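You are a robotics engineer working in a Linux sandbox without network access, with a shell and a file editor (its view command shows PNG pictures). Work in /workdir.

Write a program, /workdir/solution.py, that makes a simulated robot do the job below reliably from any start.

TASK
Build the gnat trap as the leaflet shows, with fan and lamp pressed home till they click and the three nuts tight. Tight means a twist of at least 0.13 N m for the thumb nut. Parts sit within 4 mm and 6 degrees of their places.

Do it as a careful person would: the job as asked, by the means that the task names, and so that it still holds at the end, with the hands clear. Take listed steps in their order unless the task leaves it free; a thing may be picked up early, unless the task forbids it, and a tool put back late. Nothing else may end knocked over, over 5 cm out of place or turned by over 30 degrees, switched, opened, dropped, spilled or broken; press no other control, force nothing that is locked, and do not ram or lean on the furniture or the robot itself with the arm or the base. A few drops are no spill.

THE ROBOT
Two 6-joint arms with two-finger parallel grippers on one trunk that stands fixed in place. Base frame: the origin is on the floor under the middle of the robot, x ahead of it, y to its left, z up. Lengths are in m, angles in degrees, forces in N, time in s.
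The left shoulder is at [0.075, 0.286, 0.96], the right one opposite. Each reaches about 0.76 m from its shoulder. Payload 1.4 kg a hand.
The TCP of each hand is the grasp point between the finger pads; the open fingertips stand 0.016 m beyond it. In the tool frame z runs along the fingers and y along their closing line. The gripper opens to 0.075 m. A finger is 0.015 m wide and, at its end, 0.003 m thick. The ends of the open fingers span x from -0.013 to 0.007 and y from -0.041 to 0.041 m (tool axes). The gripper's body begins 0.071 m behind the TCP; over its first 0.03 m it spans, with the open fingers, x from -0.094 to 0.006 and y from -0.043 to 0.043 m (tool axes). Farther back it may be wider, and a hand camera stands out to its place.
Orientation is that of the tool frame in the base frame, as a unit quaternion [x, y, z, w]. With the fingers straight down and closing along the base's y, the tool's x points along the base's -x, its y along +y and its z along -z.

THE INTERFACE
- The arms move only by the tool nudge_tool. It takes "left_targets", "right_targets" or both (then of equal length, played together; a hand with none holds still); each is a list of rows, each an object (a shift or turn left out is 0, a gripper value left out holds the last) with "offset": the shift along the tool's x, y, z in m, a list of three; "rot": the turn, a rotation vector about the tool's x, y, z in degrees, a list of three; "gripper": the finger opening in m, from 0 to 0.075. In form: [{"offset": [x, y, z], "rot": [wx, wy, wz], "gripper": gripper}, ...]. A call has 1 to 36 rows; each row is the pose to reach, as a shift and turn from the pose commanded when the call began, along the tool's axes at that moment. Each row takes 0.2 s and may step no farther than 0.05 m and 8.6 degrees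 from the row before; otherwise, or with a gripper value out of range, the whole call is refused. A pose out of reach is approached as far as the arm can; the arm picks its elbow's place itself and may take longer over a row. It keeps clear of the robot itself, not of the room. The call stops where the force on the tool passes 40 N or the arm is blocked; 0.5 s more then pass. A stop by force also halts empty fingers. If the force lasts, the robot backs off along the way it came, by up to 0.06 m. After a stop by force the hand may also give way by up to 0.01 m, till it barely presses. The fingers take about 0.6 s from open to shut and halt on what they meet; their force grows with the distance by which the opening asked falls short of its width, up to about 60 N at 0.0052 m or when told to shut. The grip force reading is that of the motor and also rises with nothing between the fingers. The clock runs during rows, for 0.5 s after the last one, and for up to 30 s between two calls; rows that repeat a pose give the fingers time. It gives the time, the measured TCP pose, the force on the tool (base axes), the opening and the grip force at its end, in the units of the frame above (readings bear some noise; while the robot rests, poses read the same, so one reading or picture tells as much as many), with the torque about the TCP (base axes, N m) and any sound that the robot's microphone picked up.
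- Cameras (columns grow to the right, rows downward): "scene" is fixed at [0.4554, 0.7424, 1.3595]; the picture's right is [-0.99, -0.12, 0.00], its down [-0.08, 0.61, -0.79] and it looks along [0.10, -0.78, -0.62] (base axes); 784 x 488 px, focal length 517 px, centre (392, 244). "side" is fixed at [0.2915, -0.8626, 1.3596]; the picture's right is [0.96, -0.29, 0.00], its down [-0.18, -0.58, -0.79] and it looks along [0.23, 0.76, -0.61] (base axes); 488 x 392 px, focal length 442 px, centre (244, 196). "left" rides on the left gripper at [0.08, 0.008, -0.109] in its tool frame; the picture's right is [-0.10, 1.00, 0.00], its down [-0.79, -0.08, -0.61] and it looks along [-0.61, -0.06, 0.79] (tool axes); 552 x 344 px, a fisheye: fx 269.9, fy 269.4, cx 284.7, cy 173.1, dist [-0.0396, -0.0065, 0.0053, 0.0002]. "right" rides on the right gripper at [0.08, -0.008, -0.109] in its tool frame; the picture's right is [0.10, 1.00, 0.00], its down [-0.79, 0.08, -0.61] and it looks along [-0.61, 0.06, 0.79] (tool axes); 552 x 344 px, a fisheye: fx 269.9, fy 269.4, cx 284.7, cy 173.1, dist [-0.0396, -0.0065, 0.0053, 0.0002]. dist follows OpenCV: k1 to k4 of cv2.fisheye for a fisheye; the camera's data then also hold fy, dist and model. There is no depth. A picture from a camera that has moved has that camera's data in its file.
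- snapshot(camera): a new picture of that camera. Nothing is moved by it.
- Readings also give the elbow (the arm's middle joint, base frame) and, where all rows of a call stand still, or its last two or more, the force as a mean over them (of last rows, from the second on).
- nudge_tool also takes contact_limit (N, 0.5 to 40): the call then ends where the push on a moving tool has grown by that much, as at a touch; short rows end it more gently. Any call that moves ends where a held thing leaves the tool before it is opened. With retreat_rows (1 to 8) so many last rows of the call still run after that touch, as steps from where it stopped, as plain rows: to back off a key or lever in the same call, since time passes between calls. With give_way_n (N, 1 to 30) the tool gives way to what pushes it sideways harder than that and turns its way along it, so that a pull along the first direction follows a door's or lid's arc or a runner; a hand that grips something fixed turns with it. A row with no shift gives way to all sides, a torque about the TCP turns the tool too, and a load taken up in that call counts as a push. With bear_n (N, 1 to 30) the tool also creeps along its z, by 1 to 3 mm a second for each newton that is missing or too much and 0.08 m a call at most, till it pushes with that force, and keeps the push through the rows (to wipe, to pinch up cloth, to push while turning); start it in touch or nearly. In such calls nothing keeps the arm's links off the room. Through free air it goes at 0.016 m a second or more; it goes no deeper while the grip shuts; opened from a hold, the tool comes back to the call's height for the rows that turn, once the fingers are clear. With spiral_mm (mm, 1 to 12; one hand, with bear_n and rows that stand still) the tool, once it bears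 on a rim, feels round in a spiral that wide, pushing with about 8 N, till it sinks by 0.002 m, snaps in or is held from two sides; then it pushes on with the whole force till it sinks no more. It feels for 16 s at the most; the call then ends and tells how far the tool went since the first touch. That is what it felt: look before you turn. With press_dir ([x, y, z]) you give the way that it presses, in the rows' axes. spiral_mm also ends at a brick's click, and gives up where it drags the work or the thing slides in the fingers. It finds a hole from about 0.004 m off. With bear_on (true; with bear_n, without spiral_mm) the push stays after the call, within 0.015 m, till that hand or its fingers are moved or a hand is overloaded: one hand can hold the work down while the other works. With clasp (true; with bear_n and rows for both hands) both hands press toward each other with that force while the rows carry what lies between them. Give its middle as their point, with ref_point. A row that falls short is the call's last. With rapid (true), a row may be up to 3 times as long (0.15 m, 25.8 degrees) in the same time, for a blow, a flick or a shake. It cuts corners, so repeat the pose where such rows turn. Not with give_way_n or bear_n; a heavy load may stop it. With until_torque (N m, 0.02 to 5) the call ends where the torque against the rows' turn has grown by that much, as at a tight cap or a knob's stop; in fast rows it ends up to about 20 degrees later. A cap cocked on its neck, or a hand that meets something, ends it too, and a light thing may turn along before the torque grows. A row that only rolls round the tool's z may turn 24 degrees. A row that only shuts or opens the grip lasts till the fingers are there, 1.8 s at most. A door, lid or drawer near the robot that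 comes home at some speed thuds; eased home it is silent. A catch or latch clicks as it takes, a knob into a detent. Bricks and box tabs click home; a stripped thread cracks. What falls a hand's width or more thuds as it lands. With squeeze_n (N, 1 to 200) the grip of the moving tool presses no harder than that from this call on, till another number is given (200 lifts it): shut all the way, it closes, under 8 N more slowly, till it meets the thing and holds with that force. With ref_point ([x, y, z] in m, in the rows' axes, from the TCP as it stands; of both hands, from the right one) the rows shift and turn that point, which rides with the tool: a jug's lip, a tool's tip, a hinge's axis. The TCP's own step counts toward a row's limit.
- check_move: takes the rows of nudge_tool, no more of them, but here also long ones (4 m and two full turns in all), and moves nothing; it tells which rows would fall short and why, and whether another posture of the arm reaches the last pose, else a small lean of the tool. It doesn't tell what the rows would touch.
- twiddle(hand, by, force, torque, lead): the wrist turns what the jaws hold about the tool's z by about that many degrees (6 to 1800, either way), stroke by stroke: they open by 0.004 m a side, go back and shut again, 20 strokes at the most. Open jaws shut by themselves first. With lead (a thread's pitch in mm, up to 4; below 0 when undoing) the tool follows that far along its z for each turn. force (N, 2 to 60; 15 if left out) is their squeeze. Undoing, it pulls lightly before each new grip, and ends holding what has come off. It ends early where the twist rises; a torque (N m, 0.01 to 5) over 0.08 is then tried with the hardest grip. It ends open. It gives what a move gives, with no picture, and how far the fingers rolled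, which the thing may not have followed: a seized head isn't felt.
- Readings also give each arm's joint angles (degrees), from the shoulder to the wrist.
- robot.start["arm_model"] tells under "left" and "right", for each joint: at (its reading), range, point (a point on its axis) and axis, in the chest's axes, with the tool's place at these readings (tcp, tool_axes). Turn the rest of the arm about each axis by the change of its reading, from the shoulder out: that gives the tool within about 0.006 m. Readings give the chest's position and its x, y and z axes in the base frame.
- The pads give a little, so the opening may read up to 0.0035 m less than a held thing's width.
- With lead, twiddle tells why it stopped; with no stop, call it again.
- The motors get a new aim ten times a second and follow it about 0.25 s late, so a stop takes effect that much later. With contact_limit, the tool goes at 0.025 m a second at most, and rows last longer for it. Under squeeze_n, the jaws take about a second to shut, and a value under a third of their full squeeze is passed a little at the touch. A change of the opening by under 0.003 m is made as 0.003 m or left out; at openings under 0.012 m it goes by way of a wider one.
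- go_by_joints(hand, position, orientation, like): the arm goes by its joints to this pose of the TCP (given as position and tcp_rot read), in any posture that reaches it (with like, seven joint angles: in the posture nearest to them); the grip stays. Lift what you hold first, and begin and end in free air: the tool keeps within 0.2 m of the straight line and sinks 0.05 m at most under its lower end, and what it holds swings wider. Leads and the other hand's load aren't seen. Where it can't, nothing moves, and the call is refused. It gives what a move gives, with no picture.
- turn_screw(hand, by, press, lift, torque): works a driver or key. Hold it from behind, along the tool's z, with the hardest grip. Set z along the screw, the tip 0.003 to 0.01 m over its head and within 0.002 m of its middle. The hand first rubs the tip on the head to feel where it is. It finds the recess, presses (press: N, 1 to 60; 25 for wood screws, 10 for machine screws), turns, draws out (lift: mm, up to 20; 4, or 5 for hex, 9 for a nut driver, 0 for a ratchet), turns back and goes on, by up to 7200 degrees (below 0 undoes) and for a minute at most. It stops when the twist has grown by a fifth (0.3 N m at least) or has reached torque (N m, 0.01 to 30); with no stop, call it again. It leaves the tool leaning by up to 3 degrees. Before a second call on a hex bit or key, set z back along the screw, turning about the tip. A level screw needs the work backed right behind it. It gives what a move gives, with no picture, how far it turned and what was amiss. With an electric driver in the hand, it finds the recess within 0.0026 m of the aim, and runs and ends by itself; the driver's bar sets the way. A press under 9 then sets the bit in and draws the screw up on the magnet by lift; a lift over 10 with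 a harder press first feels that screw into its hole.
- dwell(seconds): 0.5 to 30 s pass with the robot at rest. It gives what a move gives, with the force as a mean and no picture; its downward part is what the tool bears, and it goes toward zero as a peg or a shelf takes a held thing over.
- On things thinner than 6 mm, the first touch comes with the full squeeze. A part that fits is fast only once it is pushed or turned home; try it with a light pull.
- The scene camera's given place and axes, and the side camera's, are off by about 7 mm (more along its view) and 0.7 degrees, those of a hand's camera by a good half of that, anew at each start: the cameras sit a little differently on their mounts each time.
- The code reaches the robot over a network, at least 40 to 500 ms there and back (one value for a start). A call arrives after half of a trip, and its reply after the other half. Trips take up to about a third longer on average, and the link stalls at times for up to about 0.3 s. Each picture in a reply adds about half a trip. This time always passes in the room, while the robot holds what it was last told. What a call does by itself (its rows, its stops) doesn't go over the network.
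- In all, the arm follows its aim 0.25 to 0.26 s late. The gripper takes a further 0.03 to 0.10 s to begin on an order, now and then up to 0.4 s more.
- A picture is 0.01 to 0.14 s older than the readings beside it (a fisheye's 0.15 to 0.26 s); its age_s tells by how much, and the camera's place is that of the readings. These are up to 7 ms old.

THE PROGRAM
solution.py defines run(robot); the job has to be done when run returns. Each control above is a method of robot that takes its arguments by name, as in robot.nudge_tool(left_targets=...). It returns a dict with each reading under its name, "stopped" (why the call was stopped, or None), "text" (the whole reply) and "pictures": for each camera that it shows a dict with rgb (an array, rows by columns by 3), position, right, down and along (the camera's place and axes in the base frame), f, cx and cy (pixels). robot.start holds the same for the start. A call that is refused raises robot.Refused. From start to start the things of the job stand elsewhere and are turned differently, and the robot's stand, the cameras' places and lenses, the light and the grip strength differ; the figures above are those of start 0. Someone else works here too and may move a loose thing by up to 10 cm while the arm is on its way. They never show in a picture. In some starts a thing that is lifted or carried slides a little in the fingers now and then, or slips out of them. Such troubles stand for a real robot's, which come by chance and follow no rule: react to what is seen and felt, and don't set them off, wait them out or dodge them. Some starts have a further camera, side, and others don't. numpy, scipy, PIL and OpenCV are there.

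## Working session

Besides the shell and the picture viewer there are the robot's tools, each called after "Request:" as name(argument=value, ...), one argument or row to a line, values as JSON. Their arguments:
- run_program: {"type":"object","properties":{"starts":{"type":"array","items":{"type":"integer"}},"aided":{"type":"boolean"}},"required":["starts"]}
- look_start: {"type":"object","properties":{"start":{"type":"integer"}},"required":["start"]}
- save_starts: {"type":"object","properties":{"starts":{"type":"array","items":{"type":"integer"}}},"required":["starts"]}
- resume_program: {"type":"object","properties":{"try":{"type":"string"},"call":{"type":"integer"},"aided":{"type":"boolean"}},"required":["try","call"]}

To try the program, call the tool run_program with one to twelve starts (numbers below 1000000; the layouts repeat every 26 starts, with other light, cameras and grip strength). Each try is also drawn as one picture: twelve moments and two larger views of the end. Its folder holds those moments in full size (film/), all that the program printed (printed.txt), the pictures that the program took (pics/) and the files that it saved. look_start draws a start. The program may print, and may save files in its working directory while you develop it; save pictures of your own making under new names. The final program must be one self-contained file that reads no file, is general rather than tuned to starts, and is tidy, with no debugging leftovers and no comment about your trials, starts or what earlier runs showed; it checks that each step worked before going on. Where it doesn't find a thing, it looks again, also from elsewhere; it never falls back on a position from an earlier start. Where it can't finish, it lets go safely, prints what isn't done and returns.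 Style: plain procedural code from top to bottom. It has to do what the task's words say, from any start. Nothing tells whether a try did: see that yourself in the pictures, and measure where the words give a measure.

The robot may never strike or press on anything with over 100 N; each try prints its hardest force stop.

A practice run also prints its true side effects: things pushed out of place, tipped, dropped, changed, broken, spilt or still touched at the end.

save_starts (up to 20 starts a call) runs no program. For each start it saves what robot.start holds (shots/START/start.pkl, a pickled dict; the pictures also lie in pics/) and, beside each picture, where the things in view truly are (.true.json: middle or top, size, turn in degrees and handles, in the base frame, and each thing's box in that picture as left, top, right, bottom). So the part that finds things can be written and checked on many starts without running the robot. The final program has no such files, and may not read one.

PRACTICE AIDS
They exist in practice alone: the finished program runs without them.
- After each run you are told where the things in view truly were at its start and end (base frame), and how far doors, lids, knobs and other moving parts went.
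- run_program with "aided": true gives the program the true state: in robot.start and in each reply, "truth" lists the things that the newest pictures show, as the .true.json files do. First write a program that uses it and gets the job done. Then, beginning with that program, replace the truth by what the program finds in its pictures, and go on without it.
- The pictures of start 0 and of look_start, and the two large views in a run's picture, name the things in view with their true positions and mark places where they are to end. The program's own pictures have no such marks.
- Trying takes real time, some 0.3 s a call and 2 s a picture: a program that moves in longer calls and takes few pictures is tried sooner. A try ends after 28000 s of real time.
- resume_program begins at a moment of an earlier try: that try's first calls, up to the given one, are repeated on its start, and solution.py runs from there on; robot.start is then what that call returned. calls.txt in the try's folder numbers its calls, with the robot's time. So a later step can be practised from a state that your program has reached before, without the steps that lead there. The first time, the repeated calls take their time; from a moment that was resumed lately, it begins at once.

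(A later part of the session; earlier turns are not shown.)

```bash
cd /workdir; cat src/f_know.py src/g_plan.py
```

```text
# ------------------------------------------------------------------------------- what is known

# A Kalman filter holds both arms' errors and each thing's pose. A thing is 'on' the table
# (None), a hand or the base, and its pose counts from there.
ARM = {'left': slice(0, ERRORS), 'right': slice(ERRORS, 2 * ERRORS)}
BELIEF = {'errors': np.zeros(2 * ERRORS), 'spread': np.diag(np.tile(ERROR_SPREAD, 2) ** 2)}
THINGS, JOINTS, NOW = {}, {}, {}
SEATED = np.diag([0.8, 0.8, 0.5, 0.4, 0.4, 0.5]) ** 2
PADS = shift(0, 0, 10)
BACKLASH = np.array([0.08, 0, 0, 0, 0.04, 0])


def adjoint(pose):
    """Turns a small move about the pose's own axes into the same move about the world's."""
    matrix = np.kron(np.eye(2), pose[:3, :3])
    matrix[:3, 3:] = np.radians(np.cross(pose[:3, 3], pose[:3, :3].T).T)
    return matrix


def place_of(name):
    if name is None:
        return np.eye(4)
    if name in SIDE:
        return true_hand(name, JOINTS[name], BELIEF['errors'][ARM[name]])
    return place_of(THINGS[name]['on']) @ THINGS[name]['pose']


def solid_of(name):
    return SHAPES[THINGS[name]['kind']]


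def family(name):
    """A thing and all that is mounted on it."""
    return [name] + [part for other, thing in THINGS.items() if thing['on'] == name for part in family(other)]


def whole(name):
    """The solid of a thing's family."""
    tubes = []
    for part in family(name):
        pose = inv(place_of(name)) @ place_of(part)
        tubes += [(*apply(pose, [x, y, 0])[:2], inner, outer, bottom + pose[Z, 3], top + pose[Z, 3], *rest)
                  for x, y, inner, outer, bottom, top, *rest in solid_of(part)['tubes']]
    return dict(solid_of(name), tubes=np.reshape(tubes, (-1, 8)))


def gap_of(hand):
    return NOW[hand + '_finger_gap'] * 1000


def drift(name, place=true_hand):
    """How a hand or thing moves in the world for a unit of each unknown of the filter."""
    rows = np.zeros((6, len(BELIEF['spread'])))
    if name in SIDE:
        rows[:, ARM[name]] = sensitivity(place, name, JOINTS[name], BELIEF['errors'][ARM[name]])
    elif name is not None:
        rows[:, THINGS[name]['slot']] = adjoint(place_of(name))
        rows += drift(THINGS[name]['on'])
    return rows


def note_joints(hand, q):
    """Takes a new reading of the joints; the farther they have moved, the less is known of their play."""
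    q = np.clip(JOINTS[hand], q - BACKLASH, q + BACKLASH)
    slots = np.arange(2 * ERRORS)[ARM[hand]][PLAY]
    kept = math.exp(-(np.abs(q - JOINTS[hand]).max() + 0.2) / 12)
    BELIEF['errors'][slots] *= kept
    BELIEF['spread'][slots] *= kept
    BELIEF['spread'][:, slots] *= kept
    BELIEF['spread'][slots, slots] += (1 - kept ** 2) * ERROR_SPREAD[PLAY] ** 2
    JOINTS[hand] = q


def put(name, pose, on, spread):
    """Forgets where a thing was, and takes it to be at this pose on its support."""
    if name not in THINGS:
        size = len(BELIEF['spread'])
        THINGS[name] = {'kind': name.split()[0], 'slot': slice(size, size + 6)}
        BELIEF['spread'] = np.pad(BELIEF['spread'], (0, 6))
    slot = THINGS[name]['slot']
    THINGS[name].update(pose=pose, on=on)
    BELIEF['spread'][slot] = BELIEF['spread'][:, slot] = 0
    BELIEF['spread'][slot, slot] = spread


def looseness(name, slide, turn):
    """The covariance of a thing's having slid and turned by about so much on the table or between the pads."""
    if THINGS[name]['on'] is None:
        return resting_spread(THINGS[name]['pose'], slide, turn, 0)
    root = adjoint(inv(THINGS[name]['pose']) @ PADS) * [slide, slide / 4, slide, turn / 4, turn, turn / 4]
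    return root @ root.T


def loosen(name, slide, turn):
    slot = THINGS[name]['slot']
    BELIEF['spread'][slot, slot] += looseness(name, slide, turn)


def correct(rows, matrix, vector):
    """Takes in a measurement of what the rows give, as an information matrix and vector."""
    spread = BELIEF['spread']
    gain = spread @ rows.T @ inv(np.eye(len(rows)) + matrix @ rows @ spread @ rows.T)
    step = gain @ vector
    spread -= gain @ matrix @ rows @ spread
    spread[:] = (spread + spread.T) / 2
    BELIEF['errors'] += step[:2 * ERRORS]
    for thing in THINGS.values():
        thing['pose'] = thing['pose'] @ screw(step[thing['slot']])


def in_front(view, name):
    """Places a view's camera as it is now known; gives the bodies that may hide a thing from it."""
    hand = view['hand']
    view['pose'] = true_camera(hand, JOINTS[hand], BELIEF['errors'][ARM[hand]])
    away = {other: norm((place_of(other) - view['pose'])[:3, 3]) for other in THINGS}
    others = [other for other in THINGS.keys() - family(name) if away[other] < away[name] + 200]
    return ([(solid_of(other), place_of(other)) for other in others]
            + hand_bodies(place_of(OTHER[hand]), gap_of(OTHER[hand])))


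def measure(view, name):
    """Corrects the filter by a thing's edges in a view.

    Gives True or False for whether it is where it was thought to be, None if the view cannot tell.
    """
    pose, solid, others = place_of(name), whole(name), in_front(view, name)
    rows = inv(adjoint(pose)) @ (drift(name) - drift(view['hand'], true_camera))
    rows[5] *= solid['fold'] > 0
    spread = rows @ BELIEF['spread'] @ rows.T
    matrix, vector, support, count = fit(solid, pose, spread, [view], others)
    if count < 14:
        return None
    if support < 0.5 and THINGS[name]['on'] is None:
        wider = fit(solid, pose, spread + looseness(name, 6, 7), [view], others)
        if wider[2] > max(0.55, support + 0.2) and wider[3] > count / 2:
            loosen(name, 6, 7)
            matrix, vector, support, count = wider
    if support > 0.45:
        correct(rows, matrix, vector)
    return None if 0.3 < support <= 0.45 else bool(support > 0.45)


def measure_held(views, name):
    """Measures a held thing. It may have slid in the fingers, so the best of several turns is kept."""
    def recall(state):
        for table, saved in zip((BELIEF, THINGS), copy.deepcopy(state)):
            table.update(saved)

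    before, held, outcomes = copy.deepcopy((BELIEF, THINGS)), THINGS[name]['pose'], []
    guesses = [PADS @ spin(Y, angle) @ inv(PADS) @ held for angle in (0, -4, 4, -8, 8, -12, 12, -18, 18, -25, 25)]
    guesses += [held @ spin(Z, angle) for angle in (-3, 3, -6, 6, -9, 9, -12, 12) if solid_of(name)['fold'] == 120]
    for slid, guess in [(False, held)] + [(True, guess) for guess in guesses]:
        recall(before)
        THINGS[name]['pose'] = guess
        loosen(name, *(3, 3) if slid else (0.4, 0.5))
        for view in sorted(views, key=lambda view: view['hand'] != THINGS[name]['on']):
            measure(view, name)
        scores = [sharpness(solid_of(name), place_of(name), [view], in_front(view, name)) for view in views]
        moved = norm(unscrew(inv(PADS) @ THINGS[name]['pose'] @ inv(held) @ PADS))
        outcomes.append((sum(scores) - 0.15 * slid / len(views) ** 2 - 0.005 * moved, copy.deepcopy((BELIEF, THINGS))))
        outcomes[-1] += (slid, 0, scores)  # dev
    recall(max(outcomes, key=lambda outcome: outcome[0])[1])
    held_note(views, name, before, outcomes)  # dev
# ------------------------------------------------------------------------------- finding ways

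ARM_RADIUS = 40
# Balls (x, y, z, radius) that cover the front of the plate on which the arms stand.
PLATE = np.insert(lattice((55, 95, 135), steps(-405, 405, 27), (70, 128)), 3, 34, axis=1)


def joints_to(hand, pose):
    """The joint readings that bring the hand truly to the pose; they may lie past the limits."""
    errors = BELIEF['errors'][ARM[hand]]
    aim = joints_for(hand, pose)
    q = aim - errors[OFFSET]
    for _ in range(3):
        if slack(q) > -6 and q[2] > LOWEST[2]:
            q = q + aim - joints_for(hand, true_hand(hand, q, errors))
    return q


def arm_balls(hand, q):
    """Centres of balls that cover the upper arm, and of those that cover the forearm and the wrist."""
    _, elbow, fore, wrist, _ = chain(hand, q)
    return (apply(elbow, [(0, 0, -35 * i) for i in range(10)]),
            np.vstack([apply(fore, [(-35 * i, 0, 0) for i in range(8)]),
                       apply(wrist, [(0, 0, 37), (0, 0, 0), (30, 0, 0), (55, 0, 0)])]))


def load_of(hand):
    return [(solid_of(name), thing['pose']) for name, thing in THINGS.items() if thing['on'] == hand]


def skin_of(solid, pose):
    return np.insert(apply(pose, solid['skin']), 3, 0, axis=1)


def arm_cloud(hand, pose):
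    bodies = hand_bodies(pose, gap_of(hand)) + [(solid, pose @ held) for solid, held in load_of(hand)]
    corners = np.vstack([apply(place, solid['corners'][::1 + len(solid['corners']) // 100]) for solid, place in bodies])
    balls = np.vstack(arm_balls(hand, joints_for(hand, pose)))
    return np.vstack([np.insert(balls, 3, ARM_RADIUS + 10, axis=1), np.insert(corners, 3, 15, axis=1)])


def obstacles(without=()):
    """Balls that cover the plate and the things which no hand holds."""
    return np.vstack([PLATE] + [skin_of(solid_of(name), place_of(name)) for name, thing in THINGS.items()
                                if thing['on'] not in SIDE and name not in without])


def room(hand, pose, gap, cloud, load=()):
    """The least distance of the arm and its load from the table, the obstacles and the end of
    its reach, up to 30."""
    q = joints_for(hand, pose)
    least = 30 if slack(q) > 12 else min(30, 6 * slack(joints_to(hand, pose)) - 4)
    if least < -9:
        return least
    upper, balls = arm_balls(hand, q)
    near = np.vstack([cloud[cdist([apply(pose, [-10, 0, -60])], cloud[:, :3])[0] < 220],
                      np.insert(upper, 3, ARM_RADIUS + 5, axis=1)])
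    for solid, place in hand_bodies(pose, gap) + [(solid, pose @ held) for solid, held in load]:
        low, high = solid['bounds']
        local = apply(inv(place), near[:, :3])
        around = np.maximum(low - local, local - high).T.max(0) < least + near[:, 3]
        least = min(least, apply(place, solid['corners'])[:, Z].min())
        if around.any():
            least = min(least, (distance(solid, local[around]) - near[around, 3]).min())
    tall = cloud[cloud[:, Z] + cloud[:, 3] > balls[:, Z].min() - ARM_RADIUS - least]
    return (cdist(balls, tall[:, :3]) - tall[:, 3] - ARM_RADIUS).min(initial=least)


def way_out(hand, pose, gap, cloud, load=()):
    """Poses that lead in straight lines from a pose among things into open space, or None."""
    start = room(hand, pose, gap, cloud, load)
    if start > 20:
        return [pose]
    ahead = spin(Z, bearing(pose[:3, Z] - pose[:3, X]))
    for need, lift, turn, rise in itertools.product((8, 4, 1), (0, 15), (0, 25, -25, 60, -60), (90, 60, 35, 12)):
        if rise == 90 and (lift or turn):
            continue
        corner = shift(0, 0, lift) @ pose
        direction = (ahead @ spin(Z, turn) @ spin(Y, rise))[:3, X] * -1
        for place in between(pose, corner, 8)[:lift] + between(corner, shift(direction * 260) @ corner, 8):
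            free = room(hand, place, gap, cloud, load)
            if free < min(need, start - 0.5):
                break
            if free > 20:
                return [pose, corner, place] if lift and place[Z, 3] > corner[Z, 3] else [pose, place]
    return None


def route(hand, start, goal, gap, cloud, load=()):
    """Joint angles that lead through open space from one pose to another, or None."""
    def clear(a, b):
        shares = RANDOM.permutation(steps(0, 1, 2 / (np.abs(b - a).max() + 0.1)))
        return all(room(hand, chain(hand, a + share * (b - a))[-1], gap, cloud, load) > least for share in shares)

    def raised(pose, scale):
        inward = unit((SHOULDER[hand] - pose[:3, 3]) * [1, 1, 0])
        return shift(scale * (RANDOM.random() * UP + RANDOM.random() * inward + RANDOM.normal(0, 0.25, 3))) @ pose

    least = min(13, room(hand, start, gap, cloud, load) - 1)
    for scale in [0] + list(np.linspace(60, 450, 300)):
        vias = [raised(pose, scale) for pose in (start, goal) if scale and RANDOM.random() < 0.8]
        stops = [joints_for(hand, pose) for pose in [start, *vias, goal]]
        if all(slack(joints_to(hand, pose)) > 3 for pose in vias) and all(map(clear, stops, stops[1:])):
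            return [joints_to(hand, pose) for pose in [*vias, goal]]
    return None


def viewpoint(hand, target, gap, cloud, across=None):
    """A free pose from which the hand's camera sees the target point: steeply from above, or at
    right angles to a direction. None if there is none."""
    others = [(solid_of(name), place_of(name)) for name in THINGS if THINGS[name]['on'] not in SIDE
              and distance(solid_of(name), apply(inv(place_of(name)), target[None]))[0] > 12]
    choices = []
    for heading, pitch, away in itertools.product(range(-120, 121, 15), range(-15, 61, 15), (200, 250, 310, 380, 450)):
        axes = pointing(heading, pitch)
        sight = (axes @ CAMERA[hand])[:3, :3] @ unit(np.array([0, -0.22, 1]))
        eye = target - away * sight
        cost = away / 100 + (pitch / 30 if across is None else 4 * abs(sight @ across) + abs(pitch - 45) / 60)
        pose = shift(eye - apply(axes, CAMERA[hand][:3, 3])) @ axes
        q = joints_for(hand, pose)
        if slack(q) > 6 and pose[Z, 3] > 110:
            choices.append((cost + (abs(q[4] - 90) + abs(q[5])) / 300, eye, pose))
    for _, eye, pose in sorted(choices, key=lambda choice: choice[0]):
        if room(hand, pose, gap, cloud) > 25 and not hidden(others, target[None], eye, 6)[0]:
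            return pose
    return None
```

```bash
cd /workdir; cat src/h_move.py src/i_hold.py
```

```text
# ------------------------------------------------------------------------------- moving and looking

AIM, ROBOT, CLICKS, GROUND = {}, {}, [], []
STIFFNESS = np.array([300, 350, 250, 13, 13, 13])  # of the joints, in N m per radian
PARKED = {hand: shift(240, 450 * side, 280) @ pointing(30 * side, 15) for hand, side in SIDE.items()}


def need(condition, trouble):
    """Gives the condition back, or breaks off the step if it is None or False."""
    if condition is None or condition is False or condition is np.False_:
        raise RuntimeError(trouble)
    return condition


def reading(hand):
    pose = shift(np.multiply(NOW[hand + '_position'], 1000) - [0, 0, TABLE])
    pose[:3, :3] = Rotation.from_quat(NOW[hand + '_tcp_rot']).as_matrix()
    return pose


def play(hand, script, touch=False, **options):
    """Commands a script of poses, one in 0.2 s, and finger openings. Gives whether all was played.

    AIM is where the hand comes to rest under its last command; unless the hand may touch
    something, it is corrected by the reading.
    """
    scale, course = 3 if options.get('rapid') else 1, [(AIM[hand], {})]
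    for item in script:
        if np.ndim(item):
            course += [(pose, {}) for pose in between(course[-1][0], item, 48 * scale, 8.4 * scale)]
        else:
            course.append((course[-1][0], {'gripper': min(item, 75) / 1000}))
    for first in range(1, len(course), 36):
        part = course[first:first + 36]
        moves = [unscrew(inv(AIM[hand]) @ pose) for pose, _ in part]
        rows = [dict(grip, offset=(move[:3] / 1000).tolist(), rot=move[3:].tolist())
                for move, (_, grip) in zip(moves, part)]
        reply = ROBOT['robot'].nudge_tool(**{hand + '_targets': rows}, **options)
        NOW.update(reply)
        CLICKS.extend(re.findall('heard:.*(snap|click)', reply['text']))
        note_joints(hand, joints_for(hand, reading(hand)))
        lag = unscrew(inv(part[-1][0]) @ reading(hand)) * (not touch)
        if reply['stopped'] or norm(lag) > 20:
            AIM[hand] = reading(hand)
            need('left the tool' not in str(reply['stopped']), 'a part slipped out of the fingers')
            return False
        AIM[hand] = part[-1][0] @ screw(lag if norm(lag) > 5 else 0.25 * lag)
        note('lag', lag) if norm(lag) > 4 else 0
    return True


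def eased(hand, stops, speed=40):
    """Poses for a smooth move through joint angles that comes to rest at each of them."""
    poses = []
    for a, b in zip(stops, stops[1:]):
        for count in itertools.count(1):
            part = [chain(hand, a + (b - a) * share)[-1] for share in smooth_shares(count)]
            moves = np.array([unscrew(inv(p) @ q) for p, q in zip(part, part[1:])])
            if max(norm(moves[:, :3], axis=1).max() / speed, norm(moves[:, 3:], axis=1).max() / 8) < 1:
                break
        poses += part[1:] + part[-1:]
    return poses


def smooth_shares(count):
    return (1 - np.cos(np.linspace(0, math.pi, count + 1))) / 2


def command(hand, pose, force=0):
    """The pose to command so that the hand truly comes to this one and pushes down with the force."""
    q = joints_to(hand, pose)
    q = q + np.clip(2 * (q - JOINTS[hand]), -BACKLASH, BACKLASH)
    q = q.clip(LOWEST + 0.5, HIGHEST - 0.5)
    if force:
        rise = np.array([(chain(hand, q + step)[-1] - chain(hand, q)[-1])[Z, 3] for step in np.eye(6) / 100])
        q = q - np.degrees(force * np.degrees(rise / 10) / STIFFNESS)
    return chain(hand, q.clip(LOWEST + 0.5, HIGHEST - 0.5))[-1]


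def slide(hand, *poses, step=8, touch=False):
    """Moves in straight lines through true poses."""
    way = []
    for a, b in zip((place_of(hand), *poses), poses):
        way += between(a, b, step, step / 3) + [b]
    need(play(hand, [command(hand, pose) for pose in way], touch) or touch, 'the hand met something')


def fingers(hand, gap, **options):
    play(hand, [gap, AIM[hand]], touch=True, **options)


def all_around(hand, *poses):
    """Obstacles for a hand: the things, and the other arm where it is and at these poses."""
    other = OTHER[hand]
    return np.vstack([obstacles()] + [arm_cloud(other, pose) for pose in (place_of(other), *poses)])


def back_out(hand):
    """Takes the hand and its load out from among the things; straight up if no way is clear."""
    start = place_of(hand)
    way = (way_out(hand, start, gap_of(hand), all_around(hand), load_of(hand))
           or [start, shift(0, 0, max(10, 230 - start[Z, 3])) @ start])
    if way[1:]:
        slide(hand, *way[1:], step=10)


def travel(hand, goal):
    """Takes the hand and its load to a true pose, keeping clear of everything."""
    if norm(unscrew(inv(place_of(hand)) @ goal)) < 8:
        return slide(hand, goal)
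    around = gap_of(hand), all_around(hand), load_of(hand)
    into = need(way_out(hand, goal, *around), 'no way in for the hand')[::-1]
    back_out(hand)
    stops = need(route(hand, place_of(hand), into[0], *around), 'no free way for the hand')
    need(play(hand, eased(hand, [joints_for(hand, AIM[hand])] + stops, 30 if load_of(hand) else 40)),
         'the hand met something on its way')
    if into[1:]:
        slide(hand, *into[1:], step=10)


def park(*hands):
    for hand in hands:
        if norm(unscrew(inv(place_of(hand)) @ PARKED[hand])) > 60:
            travel(hand, PARKED[hand])


def picture(hand, margin=2):
    errors = BELIEF['errors'][ARM[hand]]
    view = dict(ROBOT['robot'].snapshot(camera=hand)['pictures'][hand], hand=hand, q=JOINTS[hand],
                pose=true_camera(hand, JOINTS[hand], errors),
                own=hand_bodies(place_of(hand), gap_of(hand))[:3])
    prepare(view, margin)
    return view


def look(eyes, *names):
    """Measures things in new pictures from these hands. Gives for each that is not held whether
    it showed where it was thought to be, or None if the pictures cannot tell."""
    views, shown = [picture(eye) for eye in eyes], {}
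    for name in dict.fromkeys(names):
        if THINGS[name]['on'] in SIDE:
            measure_held(views, name)
        else:
            verdicts = {measure(view, name) for view in views} - {None}
            shown[name] = max(verdicts, default=None)
    return shown


# Poses of the left hand for a look over the table: x, y, z, heading, pitch and roll.
SURVEY = [(330, 460, 240, 10, 10, 0), (420, 500, 240, -40, 10, 0), (530, 420, 240, 20, 25, 0),
          (560, 220, 240, -25, 30, 0), (450, 250, 240, 45, 10, 0), (450, 90, 250, -10, 20, -20),
          (330, 80, 240, -60, -5, 0), (260, 170, 300, -10, 15, 20), (300, 300, 260, -50, 0, 0)]


def survey_views():
    """Pictures of the table from both hands; from other poses each time."""
    def go(hand, pose):
        poses = eased(hand, [joints_for(hand, AIM[hand]), joints_for(hand, pose).clip(LOWEST + 4, HIGHEST - 4)])
        need(play(hand, [75] + poses + poses[-1:]), 'the hand met something above the table')

    views = []
    for hand in SIDE:
        go(hand, PARKED[hand])
    for hand, side in SIDE.items():
        for stop in SURVEY:
            change = RANDOM.uniform([-25, -30, 0, -12, 0, -5], [0, 30, 20, 12, 6, 5]) * bool(THINGS)
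            x, y, z, heading, pitch, roll = stop + change
            go(hand, shift(x, y * side, z) @ pointing(heading * side, pitch, roll * side))
            views.append(picture(hand, 7))
        go(hand, PARKED[hand])
    return views


def survey(*hints):
    """Looks over the table, learns the arms' errors and finds all things that are not yet mounted."""
    mounted = [thing for thing in THINGS.values() if thing['on'] not in (None, *SIDE)]
    hints += tuple((thing['kind'].replace('base', 'trap'), thing['pose'])
                   for thing in THINGS.values() if thing['on'] is None)
    SHAPES['trap'] = whole('base') if THINGS else SHAPES['base']
    views = survey_views()
    errors, spread, points = calibrate(views)
    for hand in SIDE:
        own = [view for view in views if view['hand'] == hand]
        table = table_tone(own)
        for view in own:
            tool = view['pose'] @ inv(CAMERA[hand] @ screw(errors[ARM[hand]][MOUNT]))
            view['own'] = hand_bodies(tool, 75)[:3]
            prepare(view, 2)
            paint(view, table)
    kinds = list((Counter(KINDS) - Counter(thing['kind'] for thing in mounted)).elements())
    found = [('leaflet', leaflet_pose(points))]
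    found += [(kind.replace('trap', 'base'), pose) for kind, pose in search(kinds, views, found, hints)]
    base = need(dict(found).get('base'), 'the base is not in sight')
    # The first rod stays the first; to begin with, it is the farthest one.
    ahead = place_of('base')[:3, X] if THINGS else base[:3, 3]
    base[:] = max((base @ spin(Z, angle) for angle in (0, 120, 240)), key=lambda pose: pose[:3, X] @ ahead)
    BELIEF.update(errors=errors, spread=spread)
    THINGS.clear()
    for kind, pose, on in [(*find, None) for find in found] + [(t['kind'], t['pose'], t['on']) for t in mounted]:
        put(f'{kind} {len(THINGS)}' if KINDS.count(kind) > 1 else kind, pose, on,
            SEATED if on else resting_spread(pose, 1, 1))
    GROUND.extend(pose[:2, 3] for _, pose in found[1:])
    note('survey missing', list((Counter(kinds) - Counter(kind.replace('base','trap') for kind, _ in found)).elements()))
# ------------------------------------------------------------------------------- choosing grips

# For each kind: the width to grip, the grip's depth beyond the TCP, and its heights, best first.
GRIPS = {'cup': (3, 9, 32), 'duct': (3, 9, 26), 'lure': (25, 10, 17), 'rotor': (16, 11, 17),
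         'grid': (26, 10, 18.5), 'lamp': (20, 10, 33, 27), 'short': (16, 6, 34, 24), 'long': (16, 4, 62, 76),
         'roof': (24, 4, 28), 'nut': (22, 11, 8.5)}


def grips(kind, lying):
    """Tool poses in the thing's frame, each with a cost for its awkwardness, cheapest first."""
    _, depth, *heights = GRIPS[kind]
    pitches = [*range(-15, 50, 3 if kind == 'cup' else 5), *range(50, 72, 2)]
    found = []
    for pitch, height in itertools.product([*range(40, 141, 10), *range(-120, -39, 10)] if lying else pitches, heights):
        for heading in np.arange(0, 120, 7.5) if kind in ('duct', 'roof') else [0]:
            for side in (-39.5, 39.5) if kind in ('cup', 'duct') else [0]:
                ahead = 0.27 * pitch - 7 if side else 0
                found.append((abs(abs(pitch) - 25) / 60 + (height != heights[0]),
                              spin(Z, heading) @ shift(ahead, side, height) @ pointing(0, pitch) @ shift(-1, 0, -depth)))
    return sorted(found, key=lambda grip: grip[0])


def gaps(kind):
    """The openings for holding and for letting go."""
    return GRIPS[kind][0], max(13, GRIPS[kind][0] + 5)


def taking_gap(hand, kind, tool, cloud):
    """The opening for taking a thing, which is narrower in a tight spot, and the room that it leaves."""
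    for gap in (GRIPS[kind][0] + 14, max(13, GRIPS[kind][0] + 8)):
        least = room(hand, tool, gap, cloud)
        if not -2.2 < least < 1:
            break
    return gap, least


def turned(kind, pose):
    """The poses that look the same as this one."""
    ends = [pose]
    if kind in REVERSIBLE and lies(pose):
        ends.append(pose @ shift(0, 0, SHAPES[kind]['bounds'][1][Z]) @ spin(Y, 180))
    step = {'duct': 120, 'roof': 120, 'cup': 3}.get(kind, 7.5)
    return [end @ spin(Z, angle) for end in ends for angle in np.arange(0, 360, step)]


def cheapest(hand, kind, pose, grip, judge):
    """The three best turns of a pose for a grip, as (cost, pose, what the judge found)."""
    options, best = [], []
    for option in turned(kind, pose):
        tool = option @ grip
        if abs(tool[Z, Y]) < 0.3:
            q = joints_for(hand, tool) - BELIEF['errors'][ARM[hand]][OFFSET]
            strain = (abs(q[4] - 90) + abs(q[5])) / 200 + max(0, 8 - slack(q)) / 8 + 5 * abs(tool[Z, Y])
            options += [(strain, option)] * int(slack(q) > -4)
    for strain, option in sorted(options, key=lambda option: option[0]):
        if best and strain > best[0][0]:
            break
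        cost, finding = judge(option @ grip)
        if cost < math.inf:
            best = sorted(best + [(strain + cost, option, finding)], key=lambda option: option[0])
    return best[:3]


def tightness(least):
    return 7 / (min(least, 8) + 2) - 0.7


def ways_to_take(kind, pose, cloud):
    """Yields each grip's awkwardness with a hand, the grip and the best turns of the thing's pose."""
    def judge(tool):
        least = taking_gap(hand, kind, tool, cloud)[1]
        return tightness(least) if least > 0.8 else math.inf, None

    cloud = np.vstack([cloud, skin_of(SHAPES[kind], pose)])
    for (awkward, grip), hand in itertools.product(grips(kind, lies(pose)), SIDE):
        turns = cheapest(hand, kind, pose, grip, judge)
        if turns:
            yield awkward, hand, grip, turns


def seat_options(hand, kind, target, grip, cloud, margin=0.8):
    """Turns of a target (pose, height to start from, greatest fall), each with its best fall."""
    pose, entry, greatest = target

    def judge(tool):
        best, least = (math.inf, None), 30
        spare = slack(joints_to(hand, shift(0, 0, entry + 4) @ tool))
        if spare < 2 + margin:
            return best
        for height in sorted({*steps(0, entry + 4, 12), *steps(0, greatest, 4)}, reverse=True):
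            least = min(least, *[room(hand, shift(0, 0, height) @ tool, gap, cloud) for gap in gaps(kind)])
            if least < margin:
                break
            if height <= greatest:
                best = min(best, (tightness(least) + 2.5 * height / max(1, greatest), height))
        return best[0] + max(0, 8 - spare) / 8, best[1]

    return cheapest(hand, kind, pose, grip, judge)


def lift_off(kind):
    """How far a thing is first lifted straight up; the long spacers stand on pegs."""
    return shift(0, 0, 25 if kind == 'long' else 6)


def can_pick(hand, kind, pose, grip, cloud):
    solid = SHAPES[kind]
    around = np.vstack([cloud, skin_of(solid, pose)])
    return (way_out(hand, pose @ grip, taking_gap(hand, kind, pose @ grip, around)[0], around)
            and way_out(hand, lift_off(kind) @ pose @ grip, gaps(kind)[0], cloud, [(solid, inv(grip))]))


def can_seat(hand, kind, pose, entry, fall, grip, cloud):
    solid = SHAPES[kind]
    return (way_out(hand, shift(0, 0, entry + 4) @ pose @ grip, gaps(kind)[0], cloud, [(solid, inv(grip))])
            and way_out(hand, shift(0, 0, fall) @ pose @ grip, gaps(kind)[1], cloud))


def plan(kind, ways, target, cloud):
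    """Of these ways to take a thing, the best to bring it to a target: (cost, hand, turned pose, grip) or None."""
    choices = []
    for awkward, hand, grip, turns in ways:
        if len(choices) > 5 and awkward + 0.3 > min(choice[0] for choice in choices):
            break
        choices += [(awkward + a + b, hand, start, grip, end, fall)
                    for b, end, fall in seat_options(hand, kind, target, grip, cloud) for a, start, _ in turns]
    for cost, hand, start, grip, end, fall in sorted(choices, key=lambda choice: choice[0])[:40]:
        if can_pick(hand, kind, start, grip, cloud) and can_seat(hand, kind, end, target[1], fall, grip, cloud):
            return cost, hand, start, grip
    return None


def aim_for(hand, name, target):
    """The best turn of a target for the thing as it is held, and its fall; or None."""
    kind, grip, cloud = THINGS[name]['kind'], inv(THINGS[name]['pose']), obstacles()
    for _, end, fall in seat_options(hand, kind, target, grip, cloud, -1):
        if can_seat(hand, kind, end, target[1], fall, grip, cloud):
            return end, fall
    return None


def free_places(name, count, fall):
    """Targets for putting a thing down on the bare table, between the places where things stood."""
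    kind, cloud = THINGS[name]['kind'], obstacles([name])
    ways, found = postures(kind), []
    for _ in range(20 * count):
        spot = RANDOM.dirichlet([0.6] * 3) @ RANDOM.choice(GROUND, 3)
        pose = shift(spot, 0) @ spin(Z, RANDOM.uniform(0, 360)) @ ways[RANDOM.integers(len(ways))][0]
        steady = lies(pose) or kind not in ('lamp', 'long')
        footprint = apply(pose, SHAPES[kind]['corners'])[::3, :2]
        if steady and len(found) < count and cdist([*footprint, spot], cloud[:, :2]).min() > 20:
            found.append((pose, fall + 12, fall))
    return found


def swing_for(foot, cloud):
    """The hand, the grip and the first and last heading that turn a nut the farthest in one stroke."""
    swings = []
    for hand, pitch in itertools.product(SIDE, range(20, 56, 5)):
        grip, run = shift(0, 0, GRIPS['nut'][2]) @ pointing(0, pitch) @ shift(-1, 0, -GRIPS['nut'][1]), []
        for heading in range(-175, 180, 5):
            tool = foot @ spin(Z, heading) @ grip
            free = slack(joints_to(hand, tool)) > 3 and room(hand, tool, NUT_GAP, cloud) > 2
            run = run + [heading] if free else []
            if len(run) > 4:
                reach, mean = min(100, run[-1] - run[0]) / 2, np.mean(run)
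                swings.append((min(len(run), 25) - abs(pitch - 35) / 15, hand, grip, mean + reach, mean - reach))
    for _, hand, grip, first, last in sorted(swings, key=lambda swing: -swing[0]):
        if all(way_out(hand, foot @ spin(Z, heading) @ grip, NUT_GAP, cloud) for heading in (first, last)):
            return hand, grip, first, last
    return None
```

```bash
cd /workdir; cat src/j_task.py src/k_run.py
```

```text
# ------------------------------------------------------------------------------- handling parts

NUT_GAP, NUT_SEAT, NUT_START = 30, 167, 173
TURNED = [0, 0, 0]


def middle(name):
    return apply(place_of(name), np.mean(solid_of(name)['bounds'], 0))


def loose(kind):
    return [name for name, thing in THINGS.items() if thing['kind'] == kind and thing['on'] is None]


def neighbours(point, reach):
    """The things on the table round a point, nearest first."""
    away = {name: norm(middle(name) - point) for name, thing in THINGS.items()
            if thing['on'] is None and name != 'leaflet'}
    return sorted([name for name in away if away[name] < reach], key=away.get)


def holds(hand, kind):
    return max(1.5, GRIPS[kind][0] - 5) < gap_of(hand) < GRIPS[kind][0] + 5


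def pick(hand, name, start, grip):
    """Takes a thing, given as one of its turned poses and a grip on that."""
    kind = THINGS[name]['kind']
    if kind in REVERSIBLE:
        put(name, start, None, resting_spread(start, 1, 1))
    grip = inv(place_of(name)) @ start @ grip
    CLICKS.clear()
    fingers(hand, taking_gap(hand, kind, place_of(name) @ grip, obstacles())[0])
    overhead = viewpoint(hand, middle(name), gap_of(hand), all_around(hand))
    if overhead is not None:
        travel(hand, overhead)
        loosen(name, 2, 2)
        need(look([hand], name)[name] is not False, f'the {kind} is not where it was')
    way = need(way_out(hand, place_of(name) @ grip, gap_of(hand), obstacles()), f'no way to the {kind}')
    travel(hand, way[-1])
    loosen(name, 1, 1)
    need(look([hand], name)[name] is not False, f'the {kind} is not where it was')
    slide(hand, *[place_of(name) @ grip @ inv(way[0]) @ pose for pose in way[-2::-1]])
    look([hand], name)
    slide(hand, place_of(name) @ grip)
    fingers(hand, 0, squeeze_n=30)
    need(holds(hand, kind), f'the fingers missed the {kind}')
    put(name, inv(grip), hand, np.diag([1.5, 1.5, 1.5, 2, 2, 2]) ** 2)
    slide(hand, lift_off(kind) @ place_of(hand))
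    look([hand], name)


def carry(hand, name, target):
    """Brings a held thing near a target and sees how it lies in the fingers. Gives what aim_for does."""
    end, _ = need(aim_for(hand, name, target), 'the grip does not suit the place')
    tool = shift(0, 0, target[1] + 4) @ end @ inv(THINGS[name]['pose'])
    travel(hand, need(way_out(hand, tool, gap_of(hand), obstacles(), load_of(hand)), 'no way to the place')[-1])
    need(holds(hand, THINGS[name]['kind']), 'a part slipped out of the fingers')
    look([hand], name, *neighbours(target[0][:3, 3], 120)[:2])
    return need(aim_for(hand, name, target), 'the grip does not suit the place')


def put_down(hand, name, target):
    end, fall = carry(hand, name, target)
    tool = end @ inv(THINGS[name]['pose'])
    travel(hand, shift(0, 0, target[1] + 4) @ tool)
    slide(hand, shift(0, 0, fall or -2) @ tool, step=3, touch=True)
    fingers(hand, gaps(THINGS[name]['kind'])[1])
    put(name, end, None, resting_spread(end, 3, 4))
    look([hand], name)
    park(hand)


def watch(hand, point, first_view, *poses):
    """Sets the other hand's camera to see a point from the side of a first view, clear of these
    poses of the hand. Gives the hands that look on."""
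    other = OTHER[hand]
    sight = unit((point - (first_view @ CAMERA[hand])[:3, 3]) * [1, 1, 0])
    post = viewpoint(other, point, 75, all_around(other, *poses), sight)
    if post is None:
        park(other)
        return [hand]
    fingers(other, 75)
    travel(other, post)
    return [other, hand]


def insert(hand, name, onto, seat, entry, greatest):
    """Lines a held part up over its seat with both cameras, lowers it and lets it go. Where it meets
    the rim, it is lifted and tried again: a little to the side, or watched from elsewhere."""
    def tool(height, turn=0):
        return aside @ place_of(onto) @ shift(0, 0, height) @ seat @ spin(Z, turn) @ inv(THINGS[name]['pose'])

    def off(height):
        return unscrew(inv(tool(height) @ THINGS[name]['pose']) @ place_of(name))

    def has_room():
        """Whether the part lies in the fingers as planned, or the way down is clear all the same."""
        cloud = all_around(hand)
        return norm(unscrew(inv(held) @ THINGS[name]['pose'])) < 6 or all(
            room(hand, tool(height), gap, cloud) > -1 for height in steps(fall, entry + 4, 12) for gap in gaps(kind))

    def watch_from_side(first_view):
        return watch(hand, apply(place_of(onto) @ seat, [0, 0, entry]), first_view,
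                     tool(entry), *[tool(fall, turn) for turn in turns])

    def see():
        need(holds(hand, kind), 'a part slipped out of the fingers')
        need(look(eyes, 'base', onto, name)['base'], 'the base is not where it was')

    def sinks(height):
        slide(hand, tool(height or -2.5), step=3 if height > entry - 20 else 6, touch=True)
        above, push = off(height)[Z], NOW[hand + '_wrist_force'][Z]
        note('down', height, off(height)[:3], push)
        return above + push < 8.7 if height > entry - 20 else 0.4 * above + push < 12

    kind, eyes = THINGS[name]['kind'], []
    turns = range(0, -61, -5) if kind == 'nut' else [0]
    for attempt in range(16):
        aside = shift(spin(Z, 69 * attempt)[:3, X] * (attempt % 2) * 0.55 * math.sqrt(max(0, attempt - 1)))
        loosen('base', 1, 0.5)
        if not (eyes and has_room()):
            park(OTHER[hand])
            end, fall = carry(hand, name, (place_of(onto) @ seat, entry, greatest))
            seat, held = inv(place_of(onto)) @ end, THINGS[name]['pose']
            eyes = watch_from_side(tool(entry))
            need(look(eyes[:1], 'base', onto)['base'] is not False, 'the base is not where it was')
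            way = need(way_out(hand, tool(entry + 4), gap_of(hand), obstacles(), load_of(hand)), 'no way to the seat')
            travel(hand, between(way[0], way[:2][-1], 14)[0])
        elif attempt % 4 == 2:
            see()
            eyes = watch_from_side(place_of(eyes[0]))
        for _ in range(5):
            see()
            if not has_room():
                break
            miss = off(entry)
            note('miss', miss)
            slide(hand, tool(entry))
            if norm(miss[:2]) < 2 and abs(miss[Z]) < 3.5 and norm(miss[3:]) < 4:
                break
        if has_room():
            if all(map(sinks, [entry - depth for depth in (12, 25, 60, 100) if entry - depth > fall + 3] + [fall])):
                break
            slide(hand, tool(entry + 1), step=5)
    else:
        need(False, f'the {kind} does not go in')
    if kind in ('rotor', 'lamp'):
        push_till_click(hand, tool(0))
    if kind == 'nut':
        start_thread(hand, [tool(-2.5, turn) for turn in turns])
    let_go(eyes, name, onto, seat)


def let_go(eyes, name, onto, seat):
    """Opens the fingers on a seated part and sees where it stays; from above, if need be."""
    hand, verdicts = THINGS[name]['on'], []
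    fingers(hand, gaps(THINGS[name]['kind'])[1])
    put(name, seat, onto, np.diag([1.5, 1.5, 2, 2, 2, 1]) ** 2)
    loosen('base', 1, 0.5)
    try:
        back_out(hand)
        verdicts.append(look(eyes, 'base', name)[name])
        for eye in eyes:
            post = None if any(verdicts) else viewpoint(eye, middle(name), gap_of(eye), all_around(eye))
            if post is not None:
                travel(eye, post)
                verdicts.append(look([eye], 'base', name)[name])
    finally:
        note('seen', verdicts, unscrew(inv(seat) @ THINGS[name]['pose']))
        put(name, place_of(name), None, SEATED)
    park(*eyes[::-1])
    need(any(verdicts) or False not in verdicts, 'the part does not show at its seat')


def push_till_click(hand, pose):
    """Pushes down at a pose, harder and harder, till something clicks or the wrist would give way."""
    for force in range(8, 63, 6):
        goal = command(hand, pose, force)
        if CLICKS or norm(unscrew(inv(command(hand, pose)) @ goal)[3:]) > 26:
            break
        played = play(hand, between(AIM[hand], goal, 3, 1) + [goal] * 2, touch=True)
        note('press', force, unscrew(inv(pose) @ place_of(hand)), norm(unscrew(inv(command(hand, pose)) @ goal)[3:]))
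        if not played or NOW[hand + '_wrist_force'][Z] > 37:
            break
    goal = command(hand, pose)
    play(hand, between(AIM[hand], goal, 6, 2) + [goal], touch=True)


def start_thread(hand, poses):
    """Turns a held nut onto its rod through these poses, as far as the arm has room."""
    def free(pose):
        raised = shift(0, 0, 2) @ pose
        return room(hand, raised, NUT_GAP, cloud) > 2 and way_out(hand, raised, NUT_GAP, cloud)

    cloud = all_around(hand)
    poses = poses[:1] + list(itertools.takewhile(free, poses[1:]))
    note('thread', 5 * len(poses) - 5)
    play(hand, [command(hand, pose, 3) for pose in poses] + [command(hand, poses[-1])] * 2, touch=True)


def set_fingertips(name, point, move=np.zeros(3)):
    """Sets shut fingertips on a point of a thing, with room for a move from there.
    Gives the hands that look on, the touching one last, and its pose; or None."""
    def tool(height, share=0):
        return shift(apply(place_of(name), point) + height * UP + share * move) @ lean

    cloud, beside, choices = obstacles(), obstacles([name]), []
    for hand, pitch, heading in itertools.product(SIDE, range(0, 61, 5), range(-120, 121, 10)):
        lean = pointing(heading, pitch) @ shift(-5.5, 0, -16)
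        q = joints_to(hand, tool(0))
        if slack(q) > 4 and slack(joints_to(hand, tool(20))) > 3:
            choices.append((pitch / 20 + abs(q[4] - 90) / 15 + abs(q[5]) / 60 + max(0, 10 - slack(q)) / 3, hand, lean))
    for _, hand, lean in sorted(choices, key=lambda choice: choice[0]):
        if (min(room(hand, tool(6), 0, cloud), *[room(hand, tool(2, share), 0, beside) for share in (0.5, 1)]) > 3
                and way_out(hand, tool(8), 0, cloud)):
            break
    else:
        return None
    note('plan press', name, hand, round(math.degrees(math.acos(-lean[Z, Z]))))
    fingers(hand, 0, squeeze_n=30)
    eyes = watch(hand, apply(place_of(name), point), tool(0), tool(0), tool(40), tool(40, 1))
    travel(hand, tool(8))
    bottom = 'base' if THINGS[name]['on'] else name
    loosen(bottom, 1, 0.5)
    need(look(eyes, bottom, name)[bottom] is not False, 'a part is not where it was')
    slide(hand, tool(5))
    slide(hand, tool(-2), step=2, touch=True)
    return eyes, tool(0)


def press_home(name):
    """Presses on a part's top till it clicks, unless it did so while it was held."""
    if not CLICKS:
        eyes, pose = need(set_fingertips(name, solid_of(name)['bounds'][1] * UP), f'no hand can press on the {name}')
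        push_till_click(eyes[-1], pose)
        slide(eyes[-1], shift(0, 0, 10) @ pose, touch=True)
        loosen('base', 1, 0.5)
        look(eyes[:1], 'base', name)
        park(*eyes[::-1])
    need(bool(CLICKS), f'the {name} did not click')


def drag(name):
    """Draws a part that no hand can take 50 mm into the open, with fingertips pressed on its top."""
    def merit(way):
        clear = [cdist((skin[::4] + length * way)[:, :2], cloud[:, :2]).min() for length in (0, 10, 25, 50)]
        astray = norm((centre + 50 * way)[:2] - [450, np.clip(centre[Y], -300, 300)])
        return 10 * min(0, min(clear) - min(clear[0], 4)) + min(clear[-1], 25) - 0.4 * astray

    skin, centre, cloud = apply(place_of(name), solid_of(name)['skin']), middle(name), obstacles([name])
    for way, lead in itertools.product(sorted(circle(2, 1), key=merit)[:-4:-1], (0, 1)):
        spot = centre + lead * way * (((skin - centre) @ way).max() - 6)
        top = np.argmax(skin[:, Z] - 1.5 * norm((skin - spot)[:, :2], axis=1))
        touch = set_fingertips(name, solid_of(name)['skin'][top], 50 * way)
        if touch:
            break
    eyes, pose = need(touch, f"no hand can reach the {THINGS[name]['kind']}")
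    lengths = [0, 0, *50 * smooth_shares(16), 50]
    play(eyes[-1], [command(eyes[-1], shift(length * way) @ pose, 5) for length in lengths], touch=True)
    slide(eyes[-1], shift(50 * way + 12 * UP) @ pose, step=3, touch=True)
    THINGS[name]['pose'] = shift(50 * way) @ place_of(name)
    loosen(name, 6, 7)
    back_out(eyes[-1])
    look(eyes[::-1], name)
    park(*eyes[::-1])


def bring_nearer(kind, target):
    """Puts a part down where, and as, a hand can take it to the target; failing that, drags one."""
    for name in loose(kind):
        cloud, relays = obstacles([name]), []
        ways = [(awkward, hand, grip, turns[:1]) for awkward, hand, grip, turns
                in ways_to_take(kind, place_of(name), cloud) if can_pick(hand, kind, turns[0][1], grip, cloud)]
        for place in free_places(name, 60, 0):
            first = len(relays) < 3 and plan(kind, ways, place, cloud)
            second = first and plan(kind, ways_to_take(kind, place[0], cloud), target, cloud)
            if second:
                relays.append((first[0] + second[0], first[1:], place))
        if relays:
            _, (hand, start, grip), place = min(relays, key=lambda relay: relay[0])
            note('plan relay', name, hand, place[0][:3, 3], len(relays))
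            pick(hand, name, start, grip)
            return put_down(hand, name, place)
    drag(loose(kind)[0])


def seated(kind, onto, seat):
    """Whether a loose part of this kind was last seen at this seat; from then on it counts as mounted."""
    for name in loose(kind):
        off = inv(place_of(onto) @ seat) @ place_of(name)
        if norm(off[:3, 3]) < 4 and norm(off[:3, Z] - UP) * np.clip(SHAPES[kind]['bounds'][1][X], 15, 50) < 3:
            put(name, seat @ spin(Z, bearing(off[:3, X])), onto, SEATED)
            return True
    return False


def mount(kind, onto, seat, entry, greatest):
    """Brings a part of this kind to its seat, till it is seen to sit there."""
    for _ in range(6):
        if seated(kind, onto, seat):
            return
        need(bool(loose(kind)), f'no {kind} is in sight')
        target, plans = (place_of(onto) @ seat, entry, greatest), []
        for name in loose(kind):
            cloud = obstacles([name])
            found = plan(kind, ways_to_take(kind, place_of(name), cloud), target, cloud)
            plans += [(*found, name)] if found else []
        if plans:
            cost, hand, start, grip, name = min(plans, key=lambda found: found[0])
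            note('plan', name, hand, round(math.degrees(math.acos(-grip[Z, Z]))), round(cost, 1))
            pick(hand, name, start, grip)
            insert(hand, name, onto, seat, entry, greatest)
        else:
            bring_nearer(kind, target)
    need(False, f'the {kind} does not stay at its seat')


def on_rod(rod, height):
    return spin(Z, 120 * rod) @ shift(ROD_RING, 0, height)


def nut_seat(rod):
    """Where the nut is on its rod, whose thread rises by 1 mm a turn."""
    return on_rod(rod, max(NUT_SEAT, NUT_START - TURNED[rod] / 360))


def nut_on(rod):
    return next((name for name, thing in THINGS.items() if thing['kind'] == 'nut' and thing['on'] == 'base'
                 and norm((thing['pose'] - nut_seat(rod))[:3, 3]) < 20), None)


def fasten(rod):
    """Puts a nut on a rod, unless it has one, and tightens it."""
    if not (nut_on(rod) or seated('nut', 'base', nut_seat(rod))):
        TURNED[rod] = 0
        mount('nut', 'base', nut_seat(rod), 5, 0)
    checkpoint(STEPS.index(('a nut', fasten, rod)))  # dev
    tighten(nut_on(rod), rod)


def tighten(name, rod):
    """Runs a nut down in strokes. Near its seat the hand bears down on it, to keep the base still, and
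    turns it step by step: till the twist has stayed well past the mark, or even so turns the base."""
    def tool(heading, height=0):
        return shift(place_of(name)[:3, 3] + height * UP) @ spin(Z, heading) @ grip

    def arc(start, end, force=0):
        shares = smooth_shares(3 + math.ceil(abs(end - start) / 15))
        return [command(hand, tool(start + (end - start) * share), force) for share in [*shares[1:], 1, 1]]

    def twist(script, squeeze=200):
        need(play(hand, script, touch=True, rapid=True, squeeze_n=squeeze), 'the hand met something')
        if not holds(hand, 'nut'):
            put(name, place_of(name), None, SEATED)
            need(False, 'the fingers missed the nut')
        return NOW[hand + '_torque'][Z]

    def steady(reading):
        return np.mean([reading, twist([AIM[hand]] * 2), twist([AIM[hand]] * 2)])

    def base_turn():
        """How far the base has turned since the last look; a full turn if it is not found."""
        before = place_of('base')
        loosen('base', 1.5, 1.5)
        return abs(unscrew(inv(before) @ place_of('base'))[5]) if look(eyes, 'base', name)['base'] else 360

    foot = (place_of('base') @ on_rod(rod, NUT_SEAT + 3))[:3, 3]
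    hand, grip, first, last = need(swing_for(shift(foot), obstacles([name])), 'no hand can turn the nut')
    note('plan turn', name, hand, round(math.degrees(math.acos(-grip[Z, Z]))), first, last)
    fingers(hand, NUT_GAP)
    eyes = watch(hand, foot, tool(first), *[tool(heading) for heading in steps(last, first, 25)])
    travel(hand, tool(first, 14))
    rise, firm = 0, 0
    for stroke in range(200):
        near = TURNED[rod] + first - last > 360 * (NUT_START - NUT_SEAT) - 60 or rise > 0.15
        if near or stroke % 4 == 0:
            turn = base_turn()
            note('nut z', THINGS[name]['pose'][Z, 3], TURNED[rod], 'turn', turn, 'base', place_of('base')[:2, 3], bearing(place_of('base')[:3, X]))
            if firm > 0.15 and turn > 4:
                break
            need(turn < 360, 'the base is not where it was')
            slide(hand, tool(first), step=4)
        heading, idle, rise = first, 0, min(rise, 0.4)
        if near:
            idle = steady(twist([0] + [command(hand, tool(first), force) for force in (5, 10, 15, 20, 20, 20)]))
            note('idle', idle, NOW[hand + '_wrist_force'])
        while heading > last and firm < 0.42 and rise <= 0.4:
            by = min(heading - last, 15 if rise > 0.12 else 25) if near else heading - last
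            rise = twist(arc(heading, heading - by, 20)) - idle if near else twist([0] + arc(first, last), 35)
            if near and rise > 0.14:
                rise = steady(rise + idle) - idle
            firm = max(0, firm + np.clip(rise - 0.17, -0.04, 0.3)) if near else 0
            heading, TURNED[rod] = heading - by, TURNED[rod] + by
            THINGS[name]['pose'][Z, 3] = nut_seat(rod)[Z, 3]
            note('twist', TURNED[rod], rise, firm, NOW[hand + '_wrist_force']) if near else 0
        release = [command(hand, tool(heading), force) for force in (12, 5, 0, 0) if near] + [NUT_GAP]
        if firm >= 0.42:
            play(hand, release, touch=True)
            break
        play(hand, release + arc(heading, first)[:-1], rapid=True)
        need(TURNED[rod] < 4800, 'the nut does not get tight')
    back_out(hand)
    lost = base_turn() == 360
    note('tight', lost, THINGS[name]['pose'][Z, 3], TURNED[rod], 'base', place_of('base')[:2, 3], bearing(place_of('base')[:3, X]))
    park(*eyes[::-1])
    if lost:
        survey()
# ------------------------------------------------------------------------------- the job

# The leaflet's steps. To mount a part: its kind, what it goes on, its seat there, the height
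# over the seat at which it is lined up, and the height from which it may be let slide.
STEPS = [('the cup', mount, 'cup', 'base', shift(0, 0, 24), 9, 3),
         ('the lure', mount, 'lure', 'cup', shift(0, 0, 4), 10, 3),
         *[('a short spacer', mount, 'short', 'base', on_rod(rod, 24), 154, 45) for rod in range(3)],
         ('the duct', mount, 'duct', 'base', shift(0, 0, 68), 110, 40),
         ('the fan', mount, 'rotor', 'duct', shift(0, 0, 12), 12, 0),
         ("the fan's click", press_home, 'rotor'),
         ('the grid', mount, 'grid', 'duct', shift(0, 0, 28), 10, 0),
         ('the lamp', mount, 'lamp', 'grid', shift(0, 0, 11), 16, 0),
         ("the lamp's click", press_home, 'lamp'),
         *[('a long spacer', mount, 'long', 'base', on_rod(rod, 74), 104, 30) for rod in range(3)],
         ('the roof', mount, 'roof', 'base', shift(0, 0, 162), 16, 0),
         *[('a nut', fasten, rod) for rod in range(3)]]


def clear_hands():
    """Puts down what a hand still holds, opens the fingers and takes both hands out of the way."""
    for name, thing in list(THINGS.items()):
        hand = thing['on']
        if hand in SIDE:
            fingers(hand, 0)
            falls = (0, 8, 30) if holds(hand, thing['kind']) else ()
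            places = (place for fall in falls for place in free_places(name, 40, fall))
            place = next((place for place in places if aim_for(hand, name, place)), None)
            if place is None:
                fingers(hand, gaps(thing['kind'])[1])
                del THINGS[name]
            else:
                put_down(hand, name, place)
    for hand in sorted(SIDE, key=lambda hand: place_of(hand)[Z, 3]):
        fingers(hand, gap_of(hand) + 10)
        park(hand)


def run(robot):
    ROBOT['robot'] = robot
    NOW.update(robot.start)
    for hand in SIDE:
        AIM[hand], JOINTS[hand] = reading(hand), joints_for(hand, reading(hand))
    done, troubles, in_sight = 0, 0, False
    done, in_sight = restore()  # dev
    while done < len(STEPS) and troubles < 6:
        _, action, *details = STEPS[done]
        try:
            if not in_sight:
                if THINGS:
                    clear_hands()
                survey(*[(details[0], place_of(details[1]) @ details[2])] if action is mount and THINGS else [])
                in_sight = True
            if checkpoint(done): break  # dev
            action(*details)
            done, troubles = done + 1, 0
        except (RuntimeError, robot.Refused) as trouble:
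            print(f'Trouble with {STEPS[done][0]}: {trouble}.')
            note('TROUBLE', trouble, traceback.extract_tb(trouble.__traceback__)[-2].lineno)
            troubles, in_sight = troubles + 1, False
    if done < len(STEPS) and troubles:
        try:
            clear_hands()
        except (RuntimeError, robot.Refused):
            for hand in SIDE:
                fingers(hand, 75)
        print('Not done:', ', '.join(step[0] for step in STEPS[done:]))
    else:
        print('The gnat trap is built.')
```

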